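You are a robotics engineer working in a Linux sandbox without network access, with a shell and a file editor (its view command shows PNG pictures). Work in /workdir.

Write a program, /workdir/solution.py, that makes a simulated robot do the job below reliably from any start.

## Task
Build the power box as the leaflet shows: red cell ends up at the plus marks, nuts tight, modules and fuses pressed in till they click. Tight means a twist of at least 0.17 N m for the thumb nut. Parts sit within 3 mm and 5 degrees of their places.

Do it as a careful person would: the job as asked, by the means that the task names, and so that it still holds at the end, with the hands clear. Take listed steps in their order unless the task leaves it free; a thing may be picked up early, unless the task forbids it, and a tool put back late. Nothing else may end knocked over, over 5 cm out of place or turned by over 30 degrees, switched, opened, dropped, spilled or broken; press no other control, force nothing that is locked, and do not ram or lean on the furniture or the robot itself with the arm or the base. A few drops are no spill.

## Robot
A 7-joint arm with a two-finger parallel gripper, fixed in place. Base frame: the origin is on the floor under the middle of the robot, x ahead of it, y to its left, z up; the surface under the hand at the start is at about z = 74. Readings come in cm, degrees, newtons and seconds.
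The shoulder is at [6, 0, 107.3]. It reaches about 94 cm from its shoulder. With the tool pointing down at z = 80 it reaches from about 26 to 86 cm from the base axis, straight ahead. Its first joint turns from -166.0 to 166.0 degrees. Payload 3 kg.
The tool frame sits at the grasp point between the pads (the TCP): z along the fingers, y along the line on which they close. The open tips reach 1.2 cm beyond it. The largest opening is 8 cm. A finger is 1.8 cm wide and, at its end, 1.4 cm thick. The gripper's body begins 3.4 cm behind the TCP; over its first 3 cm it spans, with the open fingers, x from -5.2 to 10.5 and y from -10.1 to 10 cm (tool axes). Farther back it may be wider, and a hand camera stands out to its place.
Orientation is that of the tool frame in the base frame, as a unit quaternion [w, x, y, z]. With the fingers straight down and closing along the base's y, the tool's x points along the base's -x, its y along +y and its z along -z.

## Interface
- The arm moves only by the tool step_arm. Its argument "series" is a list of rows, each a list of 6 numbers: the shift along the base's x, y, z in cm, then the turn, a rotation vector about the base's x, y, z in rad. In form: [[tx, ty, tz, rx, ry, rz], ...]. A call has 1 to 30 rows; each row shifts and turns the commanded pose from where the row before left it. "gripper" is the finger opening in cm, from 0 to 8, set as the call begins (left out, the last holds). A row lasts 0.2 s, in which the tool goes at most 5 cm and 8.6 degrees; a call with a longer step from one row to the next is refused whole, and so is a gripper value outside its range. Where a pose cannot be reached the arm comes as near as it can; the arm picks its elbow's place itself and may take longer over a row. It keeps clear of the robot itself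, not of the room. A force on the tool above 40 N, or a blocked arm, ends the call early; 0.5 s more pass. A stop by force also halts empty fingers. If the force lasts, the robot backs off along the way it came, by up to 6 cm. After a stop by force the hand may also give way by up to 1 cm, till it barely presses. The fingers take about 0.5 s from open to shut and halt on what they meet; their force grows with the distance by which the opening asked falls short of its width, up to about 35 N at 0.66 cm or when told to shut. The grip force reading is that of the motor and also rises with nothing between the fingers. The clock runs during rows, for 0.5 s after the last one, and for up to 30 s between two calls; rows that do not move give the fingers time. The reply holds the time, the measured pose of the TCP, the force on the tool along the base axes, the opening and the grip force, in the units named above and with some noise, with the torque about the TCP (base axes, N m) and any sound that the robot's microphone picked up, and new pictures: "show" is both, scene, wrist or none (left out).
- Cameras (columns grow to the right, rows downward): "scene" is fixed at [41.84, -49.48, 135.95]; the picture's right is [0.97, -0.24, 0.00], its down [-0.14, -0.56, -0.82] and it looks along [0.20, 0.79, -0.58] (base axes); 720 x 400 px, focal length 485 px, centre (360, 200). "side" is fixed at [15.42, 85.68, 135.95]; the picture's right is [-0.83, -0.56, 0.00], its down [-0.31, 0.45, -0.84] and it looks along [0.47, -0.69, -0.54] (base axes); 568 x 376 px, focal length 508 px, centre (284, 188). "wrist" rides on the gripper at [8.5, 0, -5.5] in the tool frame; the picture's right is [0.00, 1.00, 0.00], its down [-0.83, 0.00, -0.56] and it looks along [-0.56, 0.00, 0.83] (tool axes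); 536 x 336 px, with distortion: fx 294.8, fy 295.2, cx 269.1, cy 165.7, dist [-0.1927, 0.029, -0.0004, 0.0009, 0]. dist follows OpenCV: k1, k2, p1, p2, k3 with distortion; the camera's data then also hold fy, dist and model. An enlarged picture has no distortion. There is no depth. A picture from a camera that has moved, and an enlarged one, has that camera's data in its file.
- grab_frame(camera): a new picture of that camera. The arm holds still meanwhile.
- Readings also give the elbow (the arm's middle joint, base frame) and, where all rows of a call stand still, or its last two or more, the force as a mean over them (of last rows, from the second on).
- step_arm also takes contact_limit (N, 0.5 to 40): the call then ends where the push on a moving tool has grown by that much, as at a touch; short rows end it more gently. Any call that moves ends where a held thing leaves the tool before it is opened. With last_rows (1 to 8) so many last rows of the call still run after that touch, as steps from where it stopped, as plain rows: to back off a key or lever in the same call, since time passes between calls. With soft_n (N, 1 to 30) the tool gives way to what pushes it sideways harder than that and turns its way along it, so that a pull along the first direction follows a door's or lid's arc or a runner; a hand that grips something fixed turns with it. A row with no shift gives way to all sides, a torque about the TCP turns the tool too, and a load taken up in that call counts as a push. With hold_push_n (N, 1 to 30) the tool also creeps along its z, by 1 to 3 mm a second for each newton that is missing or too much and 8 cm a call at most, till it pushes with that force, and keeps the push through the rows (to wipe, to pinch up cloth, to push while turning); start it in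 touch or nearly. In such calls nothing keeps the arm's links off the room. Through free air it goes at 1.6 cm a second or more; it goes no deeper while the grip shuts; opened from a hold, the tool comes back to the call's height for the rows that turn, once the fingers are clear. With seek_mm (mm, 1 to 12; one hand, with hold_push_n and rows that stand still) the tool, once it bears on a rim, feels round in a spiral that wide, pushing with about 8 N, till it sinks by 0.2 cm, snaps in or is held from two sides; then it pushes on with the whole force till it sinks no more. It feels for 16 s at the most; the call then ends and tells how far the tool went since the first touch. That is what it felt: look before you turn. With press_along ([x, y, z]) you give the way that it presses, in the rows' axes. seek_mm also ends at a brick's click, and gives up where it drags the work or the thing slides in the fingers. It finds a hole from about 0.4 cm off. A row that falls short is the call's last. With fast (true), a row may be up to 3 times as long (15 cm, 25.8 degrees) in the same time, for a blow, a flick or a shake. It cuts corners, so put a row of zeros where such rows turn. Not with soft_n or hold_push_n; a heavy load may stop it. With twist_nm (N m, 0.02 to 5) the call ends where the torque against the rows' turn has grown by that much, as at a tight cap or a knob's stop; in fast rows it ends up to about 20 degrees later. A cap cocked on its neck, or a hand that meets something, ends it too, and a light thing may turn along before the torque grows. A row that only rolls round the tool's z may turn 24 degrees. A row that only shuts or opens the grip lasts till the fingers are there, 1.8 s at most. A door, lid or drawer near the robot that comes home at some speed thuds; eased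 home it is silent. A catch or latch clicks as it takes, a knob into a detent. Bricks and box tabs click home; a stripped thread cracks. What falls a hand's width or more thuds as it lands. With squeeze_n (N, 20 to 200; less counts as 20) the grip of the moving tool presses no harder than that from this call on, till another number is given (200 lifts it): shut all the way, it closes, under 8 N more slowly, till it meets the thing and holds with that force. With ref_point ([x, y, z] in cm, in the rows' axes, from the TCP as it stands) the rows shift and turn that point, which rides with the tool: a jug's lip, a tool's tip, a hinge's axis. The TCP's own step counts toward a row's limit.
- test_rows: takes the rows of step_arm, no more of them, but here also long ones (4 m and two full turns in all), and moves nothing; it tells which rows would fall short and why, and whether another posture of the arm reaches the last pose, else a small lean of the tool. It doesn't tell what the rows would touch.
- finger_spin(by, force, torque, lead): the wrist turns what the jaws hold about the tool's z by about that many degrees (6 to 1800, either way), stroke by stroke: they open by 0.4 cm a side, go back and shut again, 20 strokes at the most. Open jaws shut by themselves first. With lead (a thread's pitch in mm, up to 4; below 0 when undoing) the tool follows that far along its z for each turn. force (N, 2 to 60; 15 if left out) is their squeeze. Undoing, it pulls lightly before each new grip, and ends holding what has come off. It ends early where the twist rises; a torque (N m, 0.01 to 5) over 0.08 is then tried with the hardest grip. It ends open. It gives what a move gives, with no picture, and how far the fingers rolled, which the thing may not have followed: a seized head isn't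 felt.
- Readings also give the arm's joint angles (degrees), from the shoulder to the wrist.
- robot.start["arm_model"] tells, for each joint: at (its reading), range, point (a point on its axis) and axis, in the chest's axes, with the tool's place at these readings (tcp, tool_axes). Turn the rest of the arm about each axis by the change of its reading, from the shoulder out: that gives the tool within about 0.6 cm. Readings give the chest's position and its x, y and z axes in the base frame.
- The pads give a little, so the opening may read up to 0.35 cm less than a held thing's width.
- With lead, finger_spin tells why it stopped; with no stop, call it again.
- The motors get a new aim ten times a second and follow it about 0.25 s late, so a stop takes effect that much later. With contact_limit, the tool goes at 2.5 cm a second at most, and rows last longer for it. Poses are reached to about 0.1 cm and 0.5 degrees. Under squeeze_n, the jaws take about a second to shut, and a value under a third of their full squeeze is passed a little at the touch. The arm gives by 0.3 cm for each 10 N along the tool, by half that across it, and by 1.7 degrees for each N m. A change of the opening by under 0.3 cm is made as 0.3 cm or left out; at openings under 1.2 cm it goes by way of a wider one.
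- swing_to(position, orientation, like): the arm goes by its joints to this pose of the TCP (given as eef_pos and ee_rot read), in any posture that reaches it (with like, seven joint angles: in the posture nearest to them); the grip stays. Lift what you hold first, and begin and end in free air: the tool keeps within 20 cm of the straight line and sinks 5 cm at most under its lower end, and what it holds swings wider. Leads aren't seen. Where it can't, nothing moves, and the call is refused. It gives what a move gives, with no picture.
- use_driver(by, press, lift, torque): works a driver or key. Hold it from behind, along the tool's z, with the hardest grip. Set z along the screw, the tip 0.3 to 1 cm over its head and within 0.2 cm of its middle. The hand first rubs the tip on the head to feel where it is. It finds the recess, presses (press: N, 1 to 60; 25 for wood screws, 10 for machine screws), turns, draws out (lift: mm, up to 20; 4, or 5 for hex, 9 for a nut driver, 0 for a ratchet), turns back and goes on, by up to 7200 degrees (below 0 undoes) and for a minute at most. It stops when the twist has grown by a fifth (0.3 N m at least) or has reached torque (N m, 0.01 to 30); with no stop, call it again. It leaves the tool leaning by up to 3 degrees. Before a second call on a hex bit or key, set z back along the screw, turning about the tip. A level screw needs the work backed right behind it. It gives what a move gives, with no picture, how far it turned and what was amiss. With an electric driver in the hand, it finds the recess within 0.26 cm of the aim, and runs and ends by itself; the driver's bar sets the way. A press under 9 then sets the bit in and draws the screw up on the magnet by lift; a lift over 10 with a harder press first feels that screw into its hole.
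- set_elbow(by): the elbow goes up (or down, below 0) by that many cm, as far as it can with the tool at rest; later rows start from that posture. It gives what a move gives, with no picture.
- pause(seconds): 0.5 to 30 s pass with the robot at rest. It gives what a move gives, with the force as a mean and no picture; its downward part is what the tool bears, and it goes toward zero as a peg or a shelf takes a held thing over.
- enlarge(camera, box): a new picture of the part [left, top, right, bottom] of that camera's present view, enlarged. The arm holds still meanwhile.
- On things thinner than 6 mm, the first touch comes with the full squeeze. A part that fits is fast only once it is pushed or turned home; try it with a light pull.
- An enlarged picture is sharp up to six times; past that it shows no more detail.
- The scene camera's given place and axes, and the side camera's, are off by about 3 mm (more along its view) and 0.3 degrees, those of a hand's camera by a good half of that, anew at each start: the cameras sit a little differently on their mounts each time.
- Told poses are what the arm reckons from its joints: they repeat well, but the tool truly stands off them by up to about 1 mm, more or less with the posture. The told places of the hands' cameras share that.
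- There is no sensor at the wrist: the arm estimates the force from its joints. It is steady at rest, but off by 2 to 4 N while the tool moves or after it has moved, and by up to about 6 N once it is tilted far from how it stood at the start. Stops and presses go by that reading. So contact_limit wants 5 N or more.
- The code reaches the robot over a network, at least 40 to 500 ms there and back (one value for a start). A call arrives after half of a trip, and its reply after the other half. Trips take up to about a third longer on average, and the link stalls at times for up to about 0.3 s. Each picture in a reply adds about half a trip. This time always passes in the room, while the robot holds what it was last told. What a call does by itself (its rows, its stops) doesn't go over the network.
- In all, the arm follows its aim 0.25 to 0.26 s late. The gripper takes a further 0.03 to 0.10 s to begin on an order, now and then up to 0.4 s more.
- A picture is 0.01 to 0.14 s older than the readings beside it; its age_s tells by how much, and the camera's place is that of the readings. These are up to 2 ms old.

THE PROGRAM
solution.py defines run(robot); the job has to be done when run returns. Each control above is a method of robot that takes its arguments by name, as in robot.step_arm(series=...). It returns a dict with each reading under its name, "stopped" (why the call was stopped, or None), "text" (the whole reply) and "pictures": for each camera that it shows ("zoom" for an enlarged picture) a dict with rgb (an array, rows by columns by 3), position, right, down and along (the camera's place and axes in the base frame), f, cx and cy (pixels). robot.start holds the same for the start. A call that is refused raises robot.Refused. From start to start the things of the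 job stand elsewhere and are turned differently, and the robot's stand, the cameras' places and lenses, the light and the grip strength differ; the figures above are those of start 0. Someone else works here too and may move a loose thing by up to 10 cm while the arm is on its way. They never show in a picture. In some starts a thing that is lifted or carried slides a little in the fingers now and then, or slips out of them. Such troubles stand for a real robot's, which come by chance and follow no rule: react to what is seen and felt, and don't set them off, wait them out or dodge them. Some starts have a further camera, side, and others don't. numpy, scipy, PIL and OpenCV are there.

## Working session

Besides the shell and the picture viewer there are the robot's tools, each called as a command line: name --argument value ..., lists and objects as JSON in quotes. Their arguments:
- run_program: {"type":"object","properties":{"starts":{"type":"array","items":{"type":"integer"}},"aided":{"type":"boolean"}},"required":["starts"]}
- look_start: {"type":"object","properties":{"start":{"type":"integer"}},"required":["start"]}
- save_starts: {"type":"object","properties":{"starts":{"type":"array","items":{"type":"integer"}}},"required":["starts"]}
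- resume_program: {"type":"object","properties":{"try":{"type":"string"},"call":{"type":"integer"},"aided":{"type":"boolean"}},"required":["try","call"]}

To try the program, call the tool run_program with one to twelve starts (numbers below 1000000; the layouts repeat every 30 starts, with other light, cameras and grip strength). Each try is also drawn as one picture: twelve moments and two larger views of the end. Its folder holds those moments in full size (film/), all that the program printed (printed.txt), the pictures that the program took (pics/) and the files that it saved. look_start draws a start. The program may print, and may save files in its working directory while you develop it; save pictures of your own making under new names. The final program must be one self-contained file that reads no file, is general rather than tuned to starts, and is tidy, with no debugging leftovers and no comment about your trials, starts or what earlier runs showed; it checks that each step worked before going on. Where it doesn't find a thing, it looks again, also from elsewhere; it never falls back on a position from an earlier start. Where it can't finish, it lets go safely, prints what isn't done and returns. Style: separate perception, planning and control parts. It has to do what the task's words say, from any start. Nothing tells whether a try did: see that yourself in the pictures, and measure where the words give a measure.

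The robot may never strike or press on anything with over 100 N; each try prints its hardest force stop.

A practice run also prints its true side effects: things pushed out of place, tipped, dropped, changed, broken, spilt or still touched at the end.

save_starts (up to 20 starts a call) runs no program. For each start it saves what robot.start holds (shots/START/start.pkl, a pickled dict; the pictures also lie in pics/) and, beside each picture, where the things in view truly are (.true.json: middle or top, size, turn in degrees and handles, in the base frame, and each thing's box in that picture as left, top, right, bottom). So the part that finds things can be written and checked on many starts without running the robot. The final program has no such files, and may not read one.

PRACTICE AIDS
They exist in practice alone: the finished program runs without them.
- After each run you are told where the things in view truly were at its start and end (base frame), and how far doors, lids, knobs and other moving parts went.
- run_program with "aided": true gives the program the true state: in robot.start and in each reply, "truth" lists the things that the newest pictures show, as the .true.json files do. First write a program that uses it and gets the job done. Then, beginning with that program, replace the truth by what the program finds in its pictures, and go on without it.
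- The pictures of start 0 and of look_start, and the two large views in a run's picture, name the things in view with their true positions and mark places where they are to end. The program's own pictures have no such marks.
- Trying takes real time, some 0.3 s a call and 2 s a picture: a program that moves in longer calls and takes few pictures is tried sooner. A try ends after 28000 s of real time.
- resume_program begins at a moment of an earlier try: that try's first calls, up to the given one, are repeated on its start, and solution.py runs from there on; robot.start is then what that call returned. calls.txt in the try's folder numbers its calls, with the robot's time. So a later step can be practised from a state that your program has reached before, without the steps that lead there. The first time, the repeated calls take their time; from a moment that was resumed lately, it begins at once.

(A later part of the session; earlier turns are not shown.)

```bash
cd /workdir && cat src/80_hand.py src/90_job.py; cat dev/x_log.py; cat dev/brief.sh dev/build.sh
```

```text
# ======================================================================================
# Control: handling the parts
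# ======================================================================================

NUT_TORQUE = 0.35                # N m; twice what counts as tight
MOST_PUSH = 34.0                 # N


class Hand:
    """Picks parts up, sets them down, and fits them into the case."""

    def __init__(self, arm, planner, scene, lookout):
        self.arm, self.planner, self.scene, self.lookout = arm, planner, scene, lookout
        self.width, self.rest = 0.0, None

    def approach(self, part, tool, joints, gap):
        """Hovers over a part and checks its pose; returns the tool's pose corrected to it."""
        planned = part.pose
        self.lookout.travel(self.planner.hover(tool, gap, Room(self.scene, part)), joints, gap)
        self.scene.update(self.arm.picture_of(part.surroundings(1.7)))
        goal = part.pose @ inverse(planned) @ tool
        far, wide = apart(tool, goal)
        if part not in self.scene.parts or far > 0.7 or wide > 10.0:
            raise Trouble(f"the {part.kind.name} is not where it was")
        return goal

    def pick(self, part, transfer):
        arm, scene, grasp = self.arm, self.scene, transfer.grasp
        goal = self.approach(part, grasp.tool, transfer.joints, grasp.opening)
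        if not (arm.lower(raised(goal, 2.5), 1.0, 10, 0.5) and arm.lower(goal, 0.5, 8, 0.25)):
            raise Trouble(f"the fingers met something beside the {part.kind.name}")
        arm.grip(0.0)
        if not -0.5 < arm.gap - grasp.width < 0.2:
            arm.grip(grasp.opening)
            scene.forget(part)
            raise Trouble(f"the fingers did not close on the {part.kind.name} as they should")
        self.width, self.rest = arm.gap, part.kind.resting(part.pose)
        scene.held, scene.hold = part, grasp.hold @ shift(*difference(goal, arm.tool)[:3] @ goal[:3, :3] * (1, 0, 1))

    def check_grip(self):
        """Keeps the held part's pose up to date, or gives the part up for lost."""
        scene, part = self.scene, self.scene.held
        if "left the tool" in self.arm.text or self.arm.gap < self.width - 0.45:
            scene.forget(part)
            scene.vanished.append(np.r_[self.arm.tool[:2, 3], scene.table + 2.0])
            scene.held = None
            raise Trouble(f"the {part.kind.name} slipped out of the fingers")
        scene.track(self.arm.tool)

    def carry(self, path):
        level = max(p[2, 3] for p in path)
        across = max(i for i, p in enumerate(path) if p[2, 3] > level - 0.01) + 1
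        done = self.arm.follow(path[:across])
        self.check_grip()
        if done and level > path[-1][2, 3] + 0.05:
            self.arm.lower(path[-1], 1.0, 12, 0.4)
            self.check_grip()
        if apart(self.arm.tool, path[-1])[0] > 0.8:
            raise Trouble(f"the {self.scene.held.kind.name} was stopped on its way")

    def measure_hold(self, also=()):
        """Sees how the part sits in the fingers. Returns the picture, which holds the other points too;
        or None if the part has slid too far to be sure of it."""
        scene, part = self.scene, self.scene.held
        view = self.arm.picture_of(np.vstack([part.surroundings(1.25), *also]))
        where, support = held_pose(view, part.kind, part.pose, self.arm.tool, scene.bodies(view, part))
        if support < 0.35:
            return None
        part.pose, scene.hold = where, inverse(where) @ self.arm.tool
        return view

    def release(self, gently=False):
        """Opens the fingers. Easing the squeeze first keeps a light part from springing away."""
        gap = self.arm.gap
        if gently and gap > 1.2:
            self.arm.grip(gap + 0.1)
        self.arm.grip(gap + 0.8)
        self.scene.held = None

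    def set_down(self, target):
        """Sets the held part on the table. One that may be left leaning has to be found again."""
        arm, part = self.arm, self.scene.held
        sure = self.measure_hold() is not None
        goal = shift(*apply(target, part.kind.middle) - part.middle) @ arm.tool
        goal = raised(goal, table_lift(goal, self.scene.table - 0.1))
        if sure:
            arm.move(raised(goal, 0.9))
        touched = arm.lower(raised(goal, -0.7), 0.12, 5, 1.1)
        self.check_grip()
        if sure and not touched:
            raise Trouble(f"the {part.kind.name} met something above the table")
        self.release(gently=True)
        part.pose, part.sharpness = target, 0.0
        if not sure or all(abs(target[2, 2] - rest[2, 2]) > 0.01 for rest in part.kind.rests):
            self.scene.forget(part)
        arm.move(raised(arm.tool, 3.0), 1.0)

    def put_aside(self, strategy, first):
        """Looks round with the part in the hand, and sets it down on a free spot as it lay before."""
        arm, scene = self.arm, self.scene
        self.check_grip()
        scene.case.sharpness = 0.0
        self.lookout.look_at(scene.case.middle, 38.0, first)
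        self.check_grip()
        if not scene.of(CASE):
            self.lookout.find_case()
        transfer = strategy.to_free_spot(Grasp(arm.tool, scene.hold, self.width, self.width, joints=arm.joints), self.rest)
        self.carry(transfer.path)
        self.set_down(transfer.target)

    def let_go(self):
        """Lowers the held part onto whatever is under it and opens the fingers."""
        self.arm.lower(raised(self.arm.tool, self.scene.table - self.arm.tool[2, 3]), 0.5, 6, 0.3)
        self.scene.forget(self.scene.held)
        self.release()

    def drag(self, part, drag):
        """Slides a part over the table under the shut finger tips."""
        arm = self.arm
        goal = self.approach(part, drag.tool, drag.joints, 0.0)
        arm.lower(raised(goal, 0.7), 1.0, 8, 0.3)
        arm.lower(raised(goal, -0.4), 0.12, 5, 0.75)
        if abs(arm.tool[2, 3] - goal[2, 3]) > 0.35:
            raise Trouble(f"the finger tips did not find the top of the {part.kind.name}")
        arm.move(shift(*drag.step) @ arm.tool, 0.5, hold_push_n=6, press_along=[0, 0, -1])
        part.pose, part.sharpness = shift(*drag.step) @ part.pose, 0.0
        arm.move(raised(arm.tool, 3.0), 1.0)

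    def pull_case(self, drag):
        """Takes the case by a post and slides it over the table."""
        arm, scene = self.arm, self.scene
        if not arm.lower(self.approach(scene.case, drag.tool, drag.joints, 3.0), 1.0, 8, 0.3):
            raise Trouble("the fingers met something beside the post")
        arm.grip(0.0)
        start = arm.tool
        if 0.3 < arm.gap < 0.9:
            arm.move(shift(*drag.step) @ start, 0.3)
        arm.grip(3.0)
        scene.place_case(shift(*0.85 * difference(start, arm.tool)[:2]) @ scene.case.pose)
        scene.case.sharpness = 0.0
        self.lookout.look_at(scene.case.middle, 36.0)

    def ease_in(self, goal, seat):
        """Lowers the held part into its seat, feeling for the way in where it catches."""
        arm, slack = self.arm, 0.3
        limit, beyond = (5, 0.45) if seat.kind is NUT else (10, 0.15)
        arm.follow(between(raised(goal, arm.tool[2, 3] - goal[2, 3] - 0.1), raised(goal, -beyond), 0.25, 7.0), contact_limit=limit)
        for feel in (False, True, False, True):
            self.check_grip()
            if arm.tool[2, 3] < goal[2, 3] + slack:
                break
            if feel:
                arm.steps([STILL] * 3, hold_push_n=8, seek_mm=4, press_along=[0, 0, -1])
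            else:
                arm.move(raised(arm.tool, goal[2, 3] - beyond - arm.tool[2, 3]), 0.25, contact_limit=limit + 2)
        self.check_grip()
        return -0.35 < arm.tool[2, 3] - goal[2, 3] < slack and np.linalg.norm(difference(goal, arm.tool)[:2]) < 0.65

    def insert(self, seat, local):
        """Brings the held part from above its seat to a pose in the case's frame."""
        arm, scene = self.arm, self.scene
        for _ in range(2):
            around = apply(scene.case.pose, [(local[0, 3] + x, local[1, 3] + y, DECK) for x in (-4, 4) for y in (-4, 4)])
            view = self.measure_hold([around])
            if view is None:
                raise Trouble(f"{seat.name} has slid in the fingers")
            if not scene.refit_case(view):
                raise Trouble("the case is not where it was")
            goal = scene.case.pose @ local @ scene.hold
            if self.ease_in(goal, seat):
                return
            arm.move(raised(arm.tool, goal[2, 3] + seat.rise - arm.tool[2, 3]), 0.5)
            self.check_grip()
        raise Trouble(f"{seat.name} does not go in")

    def inspect(self, part, seat, place):
        """How far a part stands proud of its place in the case's frame, and how far it is turned."""
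        arm, scene = self.arm, self.scene
        arm.move(raised(arm.tool, max(0.0, part.middle[2] + 6.5 - arm.tool[2, 3])))
        around = apply(scene.case.pose, [(place[0, 3] + x, place[1, 3] + y, DECK) for x in (-3, 3) for y in (-3, 3)])
        view = arm.picture_of(np.vstack([part.surroundings(1.4), around]))
        scene.refit_case(view)
        heights = [0.0, *np.arange(seat.proud or 0.7, seat.proud + seat.rise - 1.1, 0.7)]
        where, support = seated_pose(view, part.kind, scene.case.pose @ place, heights, scene.bodies(view, part))
        LOG.append(('seated', (where, support)))
        if support < 0.4:
            scene.forget(part)
            raise Trouble(f"{seat.name} is not in its place")
        scene.build_in(part, inverse(scene.case.pose) @ where)
        error = difference(scene.case.pose @ place, where)
        return error[2], abs(np.degrees(error[5]))

    def press(self, part, place, most):
        """Presses a part down with the shut finger tips; returns how far it then stands proud."""
        arm, kind = self.arm, part.kind
        top = apply(self.scene.case.pose @ place, kind.corners)
        top = np.r_[(top.min(0) + top.max(0))[:2] / 2, top[:, 2].max()]
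        touch = self.planner.touch(top, Room(self.scene, part))
        if touch is None:
            raise Trouble(f"the hand cannot press on the {kind.name}")
        self.lookout.travel(raised(touch.tool, 2.2), touch.joints, 0.0)
        idle, clicks = arm.force, arm.clicks
        arm.move(raised(touch.tool, -0.4), 0.15, contact_limit=6)
        for _ in range(24):
            push, proud = arm.force - idle, arm.tool[2, 3] - touch.tool[2, 3]
            if push[2] > most or proud < -0.5 or proud < 0.15 and push[2] > (12.0 if arm.clicks > clicks else min(most, 28.0)):
                break
            arm.steps([np.r_[0.008 * push[:2], -0.22, 0, 0, 0]])
        proud = arm.tool[2, 3] - touch.tool[2, 3]
        LOG.append(('pressed', (proud, push, arm.clicks - clicks)))
        arm.move(raised(arm.tool, 4.5))
        return proud

    def screw_down(self, part, seat, place, holding):
        """Spins a nut down its post till it is tight, and takes a new hold of it where that is needed."""
        arm = self.arm
        for _ in range(3):
            tight = holding and arm.spin(NUT_TORQUE)
            proud = self.inspect(part, seat, place)[0]
            if tight and proud < 0.35:
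                return
            arm.grip(4.2)
            hold = pose(apply(part.pose, NUT_HEIGHT * Z / 2), aimed(yaw_of(arm.tool))[:3, :3]) @ shift(z=-0.6)
            holding = arm.move(raised(hold, 3.0)) and arm.lower(hold, 0.5, 8, 0.25)
        raise Trouble(f"{seat.name} does not run down its post")

    def push_home(self, part, seat, place):
        """Makes sure that a part which has been let go is home, and presses it there if need be."""
        proud, turned = (seat.proud, 0.0) if part.kind in FUSES else self.inspect(part, seat, place)
        if turned > 3.5:
            raise Trouble(f"{seat.name} is turned by {turned:.0f} degrees")
        if part.kind in [USB, LAMP] + FUSES:
            if not any(abs(self.press(part, place, MOST_PUSH)) < 0.25 for _ in range(2)):
                raise Trouble(f"{seat.name} does not click home")
        elif proud > 0.3 and abs(self.press(part, place, 15.0)) > 0.3:
            raise Trouble(f"{seat.name} does not go down")

    def deliver(self, seat, transfer, local):
        """Takes the held part into its seat. Says whether it is still held; one that slips out there may have dropped in."""
        scene, part = self.scene, self.scene.held
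        try:
            self.carry(transfer.path)
            self.insert(seat, local)
        except Trouble as trouble:
            if scene.held or np.linalg.norm(difference(self.arm.tool, transfer.path[-1])[:2]) > 1.0:
                raise
            print("setback:", trouble)
            scene.parts.append(part)
            return False
        return True

    def fit(self, part, seat, transfer):
        """Picks a part up, fits it into its seat, and makes sure that it is home."""
        scene = self.scene
        local = inverse(scene.case.pose) @ transfer.target
        place = raised(local, -seat.proud)
        self.pick(part, transfer)
        holding = self.deliver(seat, transfer, local)
        scene.held = None
        scene.build_in(part, place)
        try:
            if part.kind is NUT:
                self.screw_down(part, seat, place, holding)
            else:
                self.release()
                self.push_home(part, seat, place)
        except Trouble:
            part.seat = None
            raise
        scene.build_in(part, place)


# ======================================================================================
# The job
# ======================================================================================

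TABLE_HEIGHT = 74.0              # roughly; the calibration refines it


class Job:
    """Works through the leaflet's steps; after a setback it looks again and goes on."""

    def __init__(self, robot):
        self.troubles = (Trouble, robot.Refused)
        self.arm, self.scene = Arm(robot), Scene(TABLE_HEIGHT)
        self.planner = Planner(self.arm.kinematics)
        self.strategy, self.lookout = Strategy(self.planner, self.scene), Lookout(self.arm, self.planner, self.scene)
        self.hand = Hand(self.arm, self.planner, self.scene, self.lookout)
        self.steps = build_steps(WELLS)

    def choose(self, seats, setbacks):
        """A loose part and an empty seat for it: the easiest pair, or another one after a setback."""
        pairs = [(part, seat) for seat in seats for part in self.scene.loose(seat.kind)]
        if not pairs:
            raise Trouble("a part is nowhere to be seen")
        pairs.sort(key=lambda pair: (quarter_turns(pair[0].pose, pair[1].rest), np.linalg.norm(pair[0].middle - self.scene.case.middle)))
        pairs = [pair for pair in pairs if quarter_turns(pair[0].pose, pair[1].rest) < 2] or pairs
        return pairs[setbacks // 2 % len(pairs)]

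    def make_move(self, seats, setbacks):
        """Moves one part: into its seat, or a step nearer to it."""
        self.planner.variety = min(0.7 * (setbacks // 2), 3.0)
        self.lookout.search([seat.kind for seat in seats])
        part, seat = self.choose(seats, setbacks)
        part = self.lookout.examine(part, setbacks)
        if part is None or not self.scene.of(CASE):
            raise Trouble(f"{seat.name} is not where it was")
        part, move, home = self.strategy.next_move(part, seat)
        if home:
            self.hand.fit(part, seat, move)
            seats.remove(seat)
            print("in place:", seat.name)
        elif part is self.scene.case:
            self.hand.pull_case(move)
        elif isinstance(move, Drag):
            self.hand.drag(part, move)
        else:
            self.hand.pick(part, move)
            self.hand.carry(move.path)
            self.hand.set_down(move.target)

    def recover(self):
        """Empties the hand and takes it up."""
        for attempt in range(6):
            try:
                if self.scene.held and attempt < 4:
                    self.hand.put_aside(self.strategy, attempt)
                elif self.scene.held:
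                    self.hand.let_go()
                return self.lookout.rise()
            except self.troubles as trouble:
                print("setback:", trouble)

    def take_step(self, seats):
        setbacks = 0
        for _ in range(10 + 8 * len(seats)):
            if not seats:
                break
            empty = len(seats)
            try:
                self.make_move(seats, setbacks)
            except self.troubles as trouble:
                print("setback:", trouble)
                setbacks += 1
                self.recover()
            setbacks *= len(seats) == empty
        if seats:
            raise Trouble("gave up on " + seats[0].name)

    def build(self):
        self.lookout.find_case()
        self.steps = build_steps(self.lookout.calibrate())
        for seats in self.steps:
            self.take_step(seats)


def run(robot):
    job = Job(robot)
    try:
        job.build()
    except job.troubles as trouble:
        print("stopping:", trouble)
    job.recover()
    left = [seat.name for seats in job.steps for seat in seats]
    print("not done: " + ", ".join(left) if left else "the power box is built")


# ---- dev only: logging against the truth ----
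import pickle, time, os, traceback, builtins
KN={'power box case':CASE,'battery cell':CELL,'copper link':LINK,'clamp plate':PLATE,'thumb nut':NUT,'usb module':USB,'lamp module':LAMP,'fuse holder':HOLDER,**{f.name:f for f in FUSES}}
class D: truth=[]; pics=[]; job=None; calls=0; t0=time.time(); last={}; time=0
def f2(v,n=2): return np.round(np.array(v,float),n).tolist()
def say(*a): print(f'[{D.calls} {D.time:.0f}s]',*a)
def true_of(kind,mid):
    T=[t for t in D.truth if KN.get(t['name']) is kind]
    return min(T,key=lambda t:np.linalg.norm(t['centre']-mid)) if T else None
def err(kind,where,axes=np.eye(3)):
    mid=apply(where,kind.middle); t=true_of(kind,mid)
    if not t: return ''
    dy=wrapped(t['yaw']-heading(where[:3,0])) if kind.period and abs(where[2,2])>.9 else 0
    if kind.period==180: dy=wrapped(2*dy)/2
    return f"true-est {f2((t['centre']-mid)@axes)} tilt {t['tilt']}/{angle_between(where[:3,2],Z):.0f} dyaw {dy:.0f}"
def wrap(cls,name,before=None,after=None):
    f=getattr(cls,name)
    def g(self,*a,**k):
        LOG.clear()
        if before: before(self,*a,**k)
        r=f(self,*a,**k)
        if after: after(self,r,*a,**k)
        return r
    setattr(cls,name,g)
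def snap(view,tag,parts=None):
    sc=D.job.scene; im=np.clip(view.rgb*1.3,0,255).astype(np.uint8)
    for part in parts or sc.parts:
        p=expected_edges(view,part.kind.solids,part.pose,sc.bodies(view,part),6.0)[0]
        for q in view.project(apply(part.pose,p)): cv2.circle(im,tuple((q*16).round().astype(int)),8,(255,0,255),-1,cv2.LINE_AA,4)
    cv2.imwrite(f'v{D.calls:04d}_{tag}.jpg',im[:,:,::-1],[1,88])
def a_update(sc,r,view,doubted=None):
    pickle.dump(dict(pic=D.pics[-1],before=D.bstate,doubted=D.before.index(doubted) if doubted else None,held=D.before.index(sc.held) if sc.held else None),open(f'upd{D.calls:04d}.pkl','wb'))
    new=[p for p in sc.parts if p not in D.before]; gone=[p for p in D.before if p not in sc.parts]
    if (new or gone) and not (doubted and len(new)==len(gone)==1 and apart(new[0].pose,gone[0].pose)[0]<.3 and new[0].kind is gone[0].kind):
        say(' scene +',[(p.kind.name,f2(p.middle,0)) for p in new],'-',[(p.kind.name,f2(p.middle,0)) for p in gone]); snap(view,'scene')
        for l in sc.log:
            if any(l[0].endswith(p.kind.name) for p in gone): say('      ',l[0],f2(l[1][:3,3],1),round(l[1][2,2]),f2(l[2:]))
    D.view=view
wrap(Scene,'update',lambda sc,*a,**k:(setattr(D,'before',list(sc.parts)),setattr(D,'bstate',dict(parts=[(p.kind.name,p.pose,p.seat,p.sharpness) for p in sc.parts],table=sc.table,foot=[],gain=D.job.arm.gain,mount=D.job.arm.mounting))),a_update)
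wrap(Lookout,'calibrate',None,lambda s,r:say('calibrated',r,'table',round(s.scene.table,2),f2(difference(np.eye(4),s.arm.mounting)*(1,1,1,57,57,57)),'sup',round(LOG[-1][1][1],2),err(CASE,s.scene.case.pose)))
def a_next(s,r,part,seat):
    q,m,home=r
    if isinstance(m,Drag): say('PLAN drag',q.kind.name,f2(q.middle,1),f2(m.step,1),'pitch',round(pitch_of(m.tool)))
    else: say('PLAN',q.kind.name,f2(q.middle,1),'HOME' if home else f'stage {f2(m.target[:2,3],0)}',f'yaw {yaw_of(m.grasp.tool):.0f}>{yaw_of(m.path[-1]):.0f} pitch {pitch_of(m.grasp.tool):.0f}>{pitch_of(m.path[-1]):.0f} w {m.grasp.width} open {m.grasp.opening} level {max(p[2,3] for p in m.path)-74:.0f}',err(q.kind,q.pose))
wrap(Strategy,'next_move',None,a_next)
wrap(Hand,'approach',None,lambda s,r,part,tool,*a:say(' hover corr',f2(apart(r,tool)),[f2(l[3:6]) for l in s.scene.log if l[0]=='confirm '+part.kind.name],err(part.kind,part.pose)))
wrap(Hand,'pick',None,lambda s,r,*a:say(' gap',s.arm.gap,f2(s.arm.force,1)))
def a_hold(s,view,*a):
    ax=s.arm.tool[:3,:3]; say(' hold: nominal',err(s.scene.held.kind,D.exp,ax))
    for tag,(w,sup) in LOG:
        d=difference(D.exp,w); say('   ',tag,f2((apply(w,s.scene.held.kind.middle)-apply(D.exp,s.scene.held.kind.middle))@ax),f2(np.degrees(d[3:]@ax),1),'sup',round(sup,2),err(s.scene.held.kind,w,ax))
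    view=view or View(D.pics[-1][0],s.arm.gap,s.arm.gain,s.arm.mounting)
    snap(view,'hold',[s.scene.held,s.scene.case]); pickle.dump((D.pics[-1],D.exp,s.scene.held.kind.name,s.arm.tool,s.arm.gain,s.arm.mounting,[(p.kind.name,p.pose) for p in s.scene.parts if p is not s.scene.held]),open(f'hold{D.calls:04d}.pkl','wb'))
wrap(Hand,'measure_hold',lambda s,*a:setattr(D,'exp',s.scene.held.pose),a_hold)
wrap(Scene,'refit_case',lambda s,v:setattr(D,'c0',s.case.pose),lambda s,r,v:(say('   case',f2(difference(D.c0,LOG[-1][1][0])[[0,1,5]]*(1,1,57)),'sup',round(LOG[-1][1][1],2),err(CASE,s.case.pose)),setattr(D,'view',v)))
wrap(Hand,'ease_in',lambda s,*a:setattr(D,'c1',D.calls),lambda s,r,goal,seat:say(' ease_in',r,'calls',D.calls-D.c1,f2(difference(goal,s.arm.tool)[:3]),f2(s.arm.force,1)))
wrap(Hand,'inspect',None,lambda s,r,part,*a:(say(' inspect',f2(r),'sup',round(LOG[-1][1][1],2),err(part.kind,part.pose)),snap(D.view,'seated',[part,s.scene.case])))
wrap(Hand,'release',lambda s,**k:say(' release: tool-goal',f2(difference(D.target@s.scene.hold,s.arm.tool)*(1,1,1,57,57,57)),f2(s.arm.force,1)) if D.target is not None else None)
D.target=None
wrap(Hand,'set_down',lambda s,t:setattr(D,'target',t),lambda s,r,t:setattr(D,'target',None))
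wrap(Hand,'press',None,lambda s,r,*a:say(' press',round(r,2),f2(LOG[-1][1][1],1),'clicks',LOG[-1][1][2]))
wrap(Arm,'spin',None,lambda s,r,*a:say(' spin',r,[l for l in s.text.splitlines() if l.startswith(('fingers r','stopped','heard'))],f2(s.tool[:3,3]),f2(s.force,1)))
def b_move(job,seats,setbacks):
    sc=job.scene
    pickle.dump(dict(parts=[(p.kind.name,p.pose,p.seat,p.sharpness) for p in sc.parts],table=sc.table,foot=sc.footprints,van=sc.vanished,gain=job.arm.gain,mount=job.arm.mounting,
        left=[[(s.name,s.place) for s in st] for st in job.steps],plus=D.plus,calls=D.calls),open(f'state{D.calls:04d}.pkl','wb'))
wrap(Job,'make_move',b_move)
_bs=build_steps
def build_steps(p): D.plus=p; return _bs(p)
_init=Job.__init__
def init(self,robot): D.job=self; _init(self,robot)
Job.__init__=init
_run=run
def instrument(robot):
    for name in ('step_arm','swing_to','enlarge','finger_spin','pause','set_elbow'):
        def g(_f=getattr(robot,name),_n=name,**kw):
            D.calls+=1; r=_f(**kw); D.time=r.get('time',D.time)
            if _n=='enlarge':
                D.truth=r.get('truth') or []; D.pics=[(r['pictures']['zoom'],D.job.arm.gap,D.truth)]
            else:
                for l in r['text'].splitlines():
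                    if l.startswith(('heard','fingers r')) or l.startswith('stopped') and 'as much as was asked' not in l and _n!='finger_spin': say('   !',l[:150])
            return r
        setattr(robot,name,g)
def run(robot):
    instrument(robot); t=time.process_time()
    if RESUME:
        st=pickle.load(open(RESUME,'rb')); s0=pickle.load(open('/workdir/shots/0/start.pkl','rb'))
        s0.update({k:v for k,v in robot.start.items() if k!='pictures'}); robot.start=s0; D.calls=st['calls']
        def build(job):
            sc=job.scene; sc.table,sc.footprints,sc.vanished=st['table'],st['foot'],st['van']; job.arm.gain,job.arm.mounting=st['gain'],st['mount']
            for n,w,seat,sh in st['parts']:
                p=sc.case if n=='case' else Part([k for k in KINDS if k.name==n][0],w); p.pose,p.seat,p.sharpness=w,seat,sh; sc.parts.append(p)
            job.steps=[[s for s in a if any(n==s.name and np.allclose(w,s.place) for n,w in b)] for a,b in zip(build_steps(st['plus']),st['left'])]
            if 'experiment' in globals(): return experiment(job)
            for seats in job.steps: job.take_step(seats)
        Job.build=build
    try: _run(robot)
    except Exception: print(traceback.format_exc())
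    say('END real',round(time.time()-D.t0),'cpu',round(time.process_time()-t))
RESUME=None
#!/bin/bash
# brief.sh run: the unusual lines of a run's log
awk '/setback|stopping|not done|Traceback|Error|END|calibrated|PLAN drag|! stopped|thud|crack|ease_in False|spin True/ || (/scene \+/ && !/\- \[\]/) || /ease_in True calls [3-9]/ {print substr($0,1,190)}' /workdir/runs/$1/printed.txt
#!/bin/bash
# build.sh [extra files]: src/*.py (+ extras) -> solution.py
cd /workdir; cat src/*.py "$@" > solution.py; python3 -c "import ast;ast.parse(open('solution.py').read())"
```

```bash
cd /workdir && dev/brief.sh 036_start12; grep -n "orange fuse" runs/036_start12/printed.txt | head -40
```

```text
[11 16s] calibrated [(-8.6, 2.3), (-3.0, -2.3)] table 74.12 [0.23, -0.23, 0.09, -0.06, -0.01, 0.07] sup 0.84 true-est [-0.06, 0.04, -0.09] tilt 0/0 dyaw 0
setback: the fingers did not close on the clamp plate as they should
[187 539s]  spin True ['fingers rolled: 400.0', 'stopped: the twist at the wrist rose to the torque asked for'] [78.33, 7.17, 86.47] [0.8, 0.6, -0.2]
[205 710s]  spin True ['fingers rolled: 336.0', 'stopped: the twist at the wrist rose to the torque asked for'] [72.77, 6.32, 86.32] [0.3, 1.4, 0.3]
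[251 790s]    ! stopped in row 3: it sank and bears again, or is held from two sides; the commanded pose is now the measured one
[251 790s]  ease_in True calls 3 [-0.07, -0.0, -0.02] [0.9, 0.5, 0.4]
[271 817s] PLAN drag orange fuse [57.7, -9.4, 74.6] [-9.0, 0.0, 0.0] pitch 0
[281 843s]  scene + [] - [('fuse holder', [63.0, -14.0, 75.0])]
[364 1005s]  scene + [('orange fuse', [52.0, -11.0, 75.0])] - [('orange fuse', [50.0, -8.0, 76.0])]
[382 1043s]  scene + [('orange fuse', [51.0, -7.0, 75.0])] - [('orange fuse', [52.0, -10.0, 76.0])]
[439 1157s]    ! stopped in row 1: the force on the tool passed its limit at 42 N (the readings are from after the stop); the commanded pose is now the measured one
[454 1182s]    ! stopped in row 4: the held thing left the tool; the commanded pose is now the measured one
setback: the green fuse slipped out of the fingers
[500 1268s] END real 1188 cpu 43
6:[19 30s]  scene + [('clamp plate', [49.0, -9.0, 75.0]), ('orange fuse', [58.0, -10.0, 75.0]), ('thumb nut', [47.0, -0.0, 75.0]), ('green fuse', [54.0, -24.0, 75.0])] - []
146:[271 817s] PLAN drag orange fuse [57.7, -9.4, 74.6] [-9.0, 0.0, 0.0] pitch 0
175:[346 964s] PLAN orange fuse [49.1, -9.4, 74.6] stage [50.0, -8.0] yaw 69>-240 pitch 30>-60 w 2.9 open 4.9 level 5 true-est [0.0, 0.03, -0.17] tilt 90/90 dyaw 0
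181:[364 1005s]  scene + [('orange fuse', [52.0, -11.0, 75.0])] - [('orange fuse', [50.0, -8.0, 76.0])]
182:[364 1005s]        confirm orange fuse [50.0, -8.0, 74.1] 1 [0.0, -1.0, 1.0, 0.0, 0.0, 0.0]
183:[364 1005s]        orange fuse [50.8, -9.2, 74.6] 0 [6.89, 0.95, 1.0, 0.86, 0.39, 0.0]
184:[364 1005s]        orange fuse [50.8, -9.2, 74.6] 0 [6.49, 0.89, 1.0, 0.88, 0.38, 0.0]
185:[365 1005s] PLAN orange fuse [51.6, -10.7, 74.6] stage [52.0, -10.0] yaw -240>-60 pitch 30>-60 w 2.9 open 4.9 level 5 true-est [0.01, 0.08, -0.17] tilt 90/90 dyaw 0
191:[382 1043s]  scene + [('orange fuse', [51.0, -7.0, 75.0])] - [('orange fuse', [52.0, -10.0, 76.0])]
192:[382 1043s]        confirm orange fuse [52.0, -10.0, 74.1] 1 [0.0, -1.0, 1.0, 0.0, 0.0, 0.0]
193:[382 1043s]        orange fuse [51.4, -8.8, 74.6] 0 [7.06, 0.98, 1.0, 0.96, 0.15, -0.0]
194:[382 1043s]        orange fuse [51.4, -8.8, 74.6] 0 [7.02, 0.98, 1.0, 1.0, 0.17, -0.0]
195:[383 1043s] PLAN orange fuse [50.5, -7.3, 74.6] stage [53.0, -7.0] yaw 30>-240 pitch 18>18 w 3.4 open 5.4 level 4 true-est [-0.02, 0.0, -0.17] tilt 90/90 dyaw 0
201:[401 1079s] PLAN orange fuse [52.0, -8.0, 74.6] stage [52.0, -8.0] yaw 30>-225 pitch 30>-60 w 2.9 open 4.9 level 6 true-est [-0.05, 0.1, -0.17] tilt 90/90 dyaw 0
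207:[419 1116s] PLAN orange fuse [52.1, -8.0, 75.8] HOME yaw -45>9 pitch -0>0 w 2.9 open 4.9 level 9 true-est [0.03, 0.0, -0.12] tilt 0/0 dyaw 0
217:in place: the orange fuse
```

```bash
cd /workdir && awk '/^\[3[4-9][0-9] |^\[4[0-9][0-9] /' runs/036_start12/printed.txt | cut -c1-210 | head -120
```

```text
[341 958s]    ! heard: snap
[342 959s]  press 0.0 [-2.6, 0.8, 13.8] clicks 1
[346 964s] PLAN orange fuse [49.1, -9.4, 74.6] stage [50.0, -8.0] yaw 69>-240 pitch 30>-60 w 2.9 open 4.9 level 5 true-est [0.0, 0.03, -0.17] tilt 90/90 dyaw 0
[349 974s]  hover corr [0.18, 0.27] [[0.84, 1.0, 0.99]] true-est [0.09, 0.18, -0.17] tilt 90/90 dyaw 0
[352 980s]  gap 2.78 [1.3, 1.4, 0.1]
[354 985s]  hold: nominal true-est [-0.18, 0.02, 0.17] tilt 1/0 dyaw 0
[354 985s]     tight [0.01, -0.01, 0.05] [-0.1, 0.4, 0.1] sup 0.88 true-est [-0.19, 0.03, 0.12] tilt 1/0 dyaw 0
[356 989s]  release: tool-goal [0.07, -0.0, 0.07, 0.12, 0.09, -0.32] [-0.2, 2.1, 1.2]
[364 1005s]  scene + [('orange fuse', [52.0, -11.0, 75.0])] - [('orange fuse', [50.0, -8.0, 76.0])]
[364 1005s]        confirm orange fuse [50.0, -8.0, 74.1] 1 [0.0, -1.0, 1.0, 0.0, 0.0, 0.0]
[364 1005s]        orange fuse [50.8, -9.2, 74.6] 0 [6.89, 0.95, 1.0, 0.86, 0.39, 0.0]
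[364 1005s]        orange fuse [50.8, -9.2, 74.6] 0 [6.49, 0.89, 1.0, 0.88, 0.38, 0.0]
[365 1005s] PLAN orange fuse [51.6, -10.7, 74.6] stage [52.0, -10.0] yaw -240>-60 pitch 30>-60 w 2.9 open 4.9 level 5 true-est [0.01, 0.08, -0.17] tilt 90/90 dyaw 0
[368 1016s]  hover corr [0.21, 0.2] [[0.78, 1.0, 0.8]] true-est [-0.11, 0.24, -0.17] tilt 90/90 dyaw 0
[371 1022s]  gap 2.78 [2.3, 0.8, 1.2]
[374 1030s]  hold: nominal true-est [-0.14, -0.06, 0.22] tilt 1/0 dyaw -0
[374 1030s]     tight [0.01, -0.0, 0.04] [0.1, 0.3, -0.3] sup 0.83 true-est [-0.15, -0.06, 0.18] tilt 1/1 dyaw -0
[376 1034s]  release: tool-goal [0.08, -0.03, 0.12, 0.69, -0.34, 0.36] [2.3, 0.8, 1.9]
[382 1043s]  scene + [('orange fuse', [51.0, -7.0, 75.0])] - [('orange fuse', [52.0, -10.0, 76.0])]
[382 1043s]        confirm orange fuse [52.0, -10.0, 74.1] 1 [0.0, -1.0, 1.0, 0.0, 0.0, 0.0]
[382 1043s]        orange fuse [51.4, -8.8, 74.6] 0 [7.06, 0.98, 1.0, 0.96, 0.15, -0.0]
[382 1043s]        orange fuse [51.4, -8.8, 74.6] 0 [7.02, 0.98, 1.0, 1.0, 0.17, -0.0]
[383 1043s] PLAN orange fuse [50.5, -7.3, 74.6] stage [53.0, -7.0] yaw 30>-240 pitch 18>18 w 3.4 open 5.4 level 4 true-est [-0.02, 0.0, -0.17] tilt 90/90 dyaw 0
[386 1055s]  hover corr [0.1, 0.06] [[0.93, 1.0, 1.0]] true-est [0.05, 0.06, -0.17] tilt 90/90 dyaw 0
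[389 1061s]  gap 3.29 [0.7, 1.1, 0.0]
[392 1065s]  hold: nominal true-est [-0.14, 0.05, 0.11] tilt 90/90 dyaw 0
[392 1065s]     tight [-0.03, 0.02, 0.11] [0.3, 0.2, -0.1] sup 1.0 true-est [-0.11, 0.03, 0.0] tilt 90/90 dyaw 0
[394 1070s]  release: tool-goal [0.01, 0.01, -0.07, -0.1, 0.0, 0.22] [1.1, 0.4, 0.6]
[401 1079s] PLAN orange fuse [52.0, -8.0, 74.6] stage [52.0, -8.0] yaw 30>-225 pitch 30>-60 w 2.9 open 4.9 level 6 true-est [-0.05, 0.1, -0.17] tilt 90/90 dyaw 0
[404 1090s]  hover corr [0.19, 0.47] [[0.93, 1.0, 1.0]] true-est [0.14, 0.12, -0.17] tilt 90/90 dyaw 0
[407 1096s]  gap 2.78 [0.5, 1.6, -0.4]
[410 1103s]  hold: nominal true-est [-0.14, 0.0, 0.11] tilt 1/0 dyaw 0
[410 1103s]     tight [0.02, 0.01, 0.07] [0.1, 0.4, 0.0] sup 0.82 true-est [-0.16, -0.01, 0.04] tilt 1/0 dyaw 0
[412 1107s]  release: tool-goal [0.08, 0.05, 0.11, -0.02, 0.01, 0.02] [-1.3, 1.7, 2.2]
[419 1116s] PLAN orange fuse [52.1, -8.0, 75.8] HOME yaw -45>9 pitch -0>0 w 2.9 open 4.9 level 9 true-est [0.03, 0.0, -0.12] tilt 0/0 dyaw 0
[422 1124s]  hover corr [0.07, 0.38] [[0.91, 1.0, 1.0]] true-est [0.03, -0.06, -0.12] tilt 0/0 dyaw -0
[425 1130s]  gap 2.81 [0.1, 0.6, 0.6]
[427 1134s]  hold: nominal true-est [0.0, 0.02, 0.18] tilt 0/0 dyaw -1
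[427 1134s]     tight [0.01, -0.03, 0.13] [-0.1, -0.2, 0.0] sup 0.96 true-est [-0.01, 0.04, 0.05] tilt 0/0 dyaw -1
[427 1134s]    case [-0.02, -0.02, 0.11] sup 0.61 true-est [0.06, -0.01, -0.09] tilt 0/0 dyaw -0
[428 1137s]  ease_in True calls 1 [0.03, 0.0, -0.02] [-0.7, 2.5, 3.8]
[439 1157s]    ! heard: snap
[439 1157s]    ! stopped in row 1: the force on the tool passed its limit at 42 N (the readings are from after the stop); the commanded pose is now the measured one
[443 1161s]  press -0.04 [-3.9, 0.7, 14.1] clicks 1
[447 1165s] PLAN green fuse [53.9, -24.3, 74.6] stage [54.0, -24.0] yaw -41>-60 pitch -48>42 w 2.9 open 4.9 level 5 true-est [0.01, 0.12, -0.17] tilt 90/90 dyaw 0
[450 1175s]  hover corr [0.02, 0.09] [[0.94, 1.0, 1.0]] true-est [0.01, 0.1, -0.17] tilt 90/90 dyaw 0
[453 1181s]  gap 2.81 [1.6, 1.0, 0.4]
[454 1182s]    ! stopped in row 4: the held thing left the tool; the commanded pose is now the measured one
[457 1185s]  scene + [('green fuse', [54.0, -25.0, 75.0])] - []
[460 1188s] PLAN green fuse [54.0, -24.6, 74.6] stage [54.0, -24.0] yaw -42>-60 pitch -48>42 w 2.9 open 4.9 level 5 true-est [-0.02, 0.07, -0.17] tilt 90/90 dyaw 0
[463 1199s]  hover corr [0.08, 0.33] [[0.93, 1.0, 1.0]] true-est [-0.04, 0.01, -0.17] tilt 90/90 dyaw 0
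[466 1205s]  gap 2.81 [3.2, 1.8, 3.0]
[468 1209s]  hold: nominal true-est [0.05, -0.08, 0.15] tilt 0/0 dyaw 0
[468 1209s]     tight [0.02, -0.02, 0.11] [0.1, 0.1, -0.2] sup 0.97 true-est [0.03, -0.06, 0.04] tilt 0/0 dyaw 0
[470 1213s]  release: tool-goal [-0.06, 0.01, -0.14, -0.16, 0.12, -0.13] [-0.3, 2.8, 0.7]
[477 1223s] PLAN green fuse [53.9, -24.1, 75.8] HOME yaw -60>9 pitch -0>0 w 2.9 open 4.9 level 10 true-est [-0.01, 0.12, -0.12] tilt 0/0 dyaw -0
[480 1232s]  hover corr [0.08, 0.74] [[0.83, 1.0, 1.0]] true-est [-0.04, 0.04, -0.12] tilt 0/0 dyaw 0
[483 1238s]  gap 2.81 [0.9, 0.8, 0.9]
[486 1243s]  hold: nominal true-est [-0.04, 0.03, 0.5] tilt 0/0 dyaw -0
[486 1243s]     tight [-0.02, 0.02, 0.07] [0.0, -0.0, -0.0] sup 0.45 true-est [-0.02, 0.01, 0.42] tilt 0/0 dyaw -0
[486 1243s]     slid [-0.09, 0.02, 0.46] [0.0, -0.1, 0.0] sup 0.98 true-est [0.05, 0.01, 0.03] tilt 0/0 dyaw -0
[486 1243s]    case [0.05, -0.01, -0.23] sup 0.91 true-est [0.01, 0.0, -0.09] tilt 0/0 dyaw 0
[487 1246s]  ease_in True calls 1 [-0.0, 0.05, -0.0] [0.0, 2.0, 4.0]
[497 1264s]    ! heard: snap
[499 1266s]  press -0.01 [-3.9, -0.5, 14.9] clicks 1
```

```bash
cd /workdir && cp -r src dev/src_036 && awk 'length>120 {print FILENAME":"FNR": "length}' src/*.py | wc -l; awk 'length>120 {print FILENAME":"FNR": "$0}' src/*.py; cat dev/ed.py; python3 -m pyflakes --version; python3 -m black --version; python3 -m pycodestyle --version; python3 --version
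```

```text
40
src/20_models.py:193:                    Solid([(x, y + side * flare, z) for x in (-0.85, 0.95) for y in (back - 0.15 * side, outer + 0.1 * side)
src/20_models.py:202:         end = [(x * w, y, z) for x in (-1, 1) for y in (inner, outer) for w, z in ((0.66, TIP), (0.87, 0.95), (0.9, -0.6))]
src/20_models.py:211:     palm = [(x * w, y * 10.2, z) for x in (-1, 1) for y in (-1, 1) for w, z in ((1.6, -3.4), (2.3, -5.7), (3.1, -10.0), (3.1, -12.5))]
src/40_finding.py:6: HUES = {"red": (-25.0, 12.0), "orange": (12.0, 35.0), "yellow": (33.0, 75.0), "green": (75.0, 175.0), "blue": (175.0, 270.0)}
src/40_finding.py:28:     table = cv2.blur(cv2.morphologyEx(cv2.blur(grey, (3, 3)), cv2.MORPH_CLOSE, np.ones((wide, wide), np.uint8)), (wide // 2, wide // 2))
src/40_finding.py:85:         column, row = np.clip(self.pixels(points) + 1.5, 0, np.array(self.free.shape[::-1]) - 1).astype(int).transpose(2, 0, 1)
src/40_finding.py:87:         return (areas * self.gains[row, column, kind.families]).sum(1), (vivid * self.free[row, column]).sum(1), vivid.sum(1)
src/40_finding.py:134:                 poses[:, :3, 3] += self.view.origin + np.outer((facing[:, 2] - self.view.origin[2]) / ray[2], ray) - facing
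src/40_finding.py:150:             poses[:, :3] = Rotation.from_euler("z", 0.5 * size * angle * moves[:, 2:], degrees=True).as_matrix() @ poses[:, :3]
src/45_scene.py:115:         return [(self.table, None)] + [(base.pose[2, 3] + tops[base.kind], base) for base in self.bases() if kind in GRIPS]
src/45_scene.py:135:         small = [kind for kind in KINDS if kind not in LARGE_KINDS and family in kind.families and width < 2.5 * kind.radius
src/45_scene.py:146:                         usual = level < self.table + 1.0 and (kind is CELL or rest is kind.rests[0] or kind in FUSES and rest is kind.rests[2])
src/45_scene.py:147:                         guesses += [(score, kind, where, usual) for score, where in evidence.guesses(kind, rest, level, family, pixel)
src/45_scene.py:155:             if (quality > (0.15 if usual else 0.45) and share > (0.25 if kind in LARGE_KINDS else 0.55 if usual else 0.8)
src/45_scene.py:165:                 self.log.append((kind.name, where, score, quality, share, support, blades, evidence.clutter(kind, where)))
src/45_scene.py:170:         where, support = fit(view, CASE.solids, self.case.pose, (0.15, 0.15, 1e-3, 1e-3, 1e-3, 0.4), self.bodies(view, self.case), 0.3)
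src/45_scene.py:221:             if not evidence.unexplained(family, pixel) or any(f == family and np.linalg.norm(s - spot) < 2.5 for f, s in tried):
src/50_kinematics.py:75:             if joints is None or self.margin(joints) < min(3.0, self.margin(before)) or np.abs(joints - before).max() > 35:
src/55_room.py:8: HAND_CORNERS, FINGER_CORNERS = [np.vstack([solid.vertices for solid in solids]) for solids in (HAND, finger_solids(0.0))]
src/55_room.py:9: BALL_POINTS = np.array([unit(v) for v in itertools.product((-2, -1, 0, 1, 2), (-2, -1, 0, 1, 2), (-2, -1, 0)) if any(v)])
src/55_room.py:33:                 height = cv2.dilate(height, cv2.getStructuringElement(cv2.MORPH_RECT if done % 2 else cv2.MORPH_CROSS, (3, 3)))
src/60_transfers.py:211:         if joints is None or self.kinematics.margin(joints) < 10.0 or not room.takes_wrist(self.kinematics.wrist_balls(joints)):
src/65_steps.py:26:              Seat("a cell with its red end down", CELL, shift(*well, cell_top) @ UPSIDE_DOWN, 0.7, 3.2) for well in WELLS]
src/65_steps.py:31:             [Seat("the " + kind.name, kind, shift(*MODULE_HOLES[kind.name], DECK - MODULE_STEM), 1.15, 2.8) for kind in (USB, LAMP)],
src/65_steps.py:49:     return [tipped(a, lean) for a in axes if abs(a[2]) < 0.1 and height(a, 1.3 * lean) > height(a, 1.2 * lean)] if lean else [rest]
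src/65_steps.py:65:         fitting = self.scene.on_table(grid) & (away > 45.0) & (away < 74.0) & (free > kind.radius + 1.0) & (off >= keep_off)
src/65_steps.py:84:         """A transfer that sets the part down a quarter turn nearer to the way it has to sit, or leaning towards that."""
src/65_steps.py:92:                 found = self.planner.transfer(kind, options, [t for p in poses for t in self.at_spot(spot, p)], room, self.STAGING_RISE)
src/65_steps.py:131:             found = self.to_turn(seat, where, room, spots, leans) or self.to_open_ground(seat.kind, where, room, spots[:3], useful)
src/65_steps.py:143:         ways = [part.pose[:3, 2], -part.pose[:3, 2]] if part.kind is CELL else [turn(Z, a)[:3, 0] for a in range(0, 360, 15)]
src/65_steps.py:193:         """A pull at a post that slides the case away from a part close behind it, or first a transfer that clears its way."""
src/70_arm.py:27:         self.clicks += any(line.startswith("heard") and ("snap" in line or "click" in line) for line in self.text.splitlines())
src/70_arm.py:32:             self.read(self.robot.step_arm(series=[[float(v) for v in row] for row in rows[first:first + 30]], **options))
src/75_lookout.py:84:                     pads.append((arm.picture_of(apply(arm.tool, [(1.2, y, z) for y in (-3.2, 3.2) for z in (-0.8, 1.6)])), arm.gap))
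src/80_hand.py:109:         transfer = strategy.to_free_spot(Grasp(arm.tool, scene.hold, self.width, self.width, joints=arm.joints), self.rest)
src/80_hand.py:149:         arm.follow(between(raised(goal, arm.tool[2, 3] - goal[2, 3] - 0.1), raised(goal, -beyond), 0.25, 7.0), contact_limit=limit)
src/80_hand.py:165:             around = apply(scene.case.pose, [(local[0, 3] + x, local[1, 3] + y, DECK) for x in (-4, 4) for y in (-4, 4)])
src/80_hand.py:208:             if push[2] > most or proud < -0.5 or proud < 0.15 and push[2] > (12.0 if arm.clicks > clicks else min(most, 28.0)):
src/80_hand.py:241:         """Takes the held part into its seat. Says whether it is still held; one that slips out there may have dropped in."""
src/90_job.py:26:         pairs.sort(key=lambda pair: (quarter_turns(pair[0].pose, pair[1].rest), np.linalg.norm(pair[0].middle - self.scene.case.middle)))
def rep(f,a,b,n=1):
    s=open('/workdir/'+f).read()
    assert s.count(a)>=1,(f,a)
    assert n==0 or s.count(a)==n,(f,a,s.count(a))
    open('/workdir/'+f,'w').write(s.replace(a,b))
Python 3.13.15
python3.13: No module named pyflakes
python3.13: No module named black
python3.13: No module named pycodestyle
```

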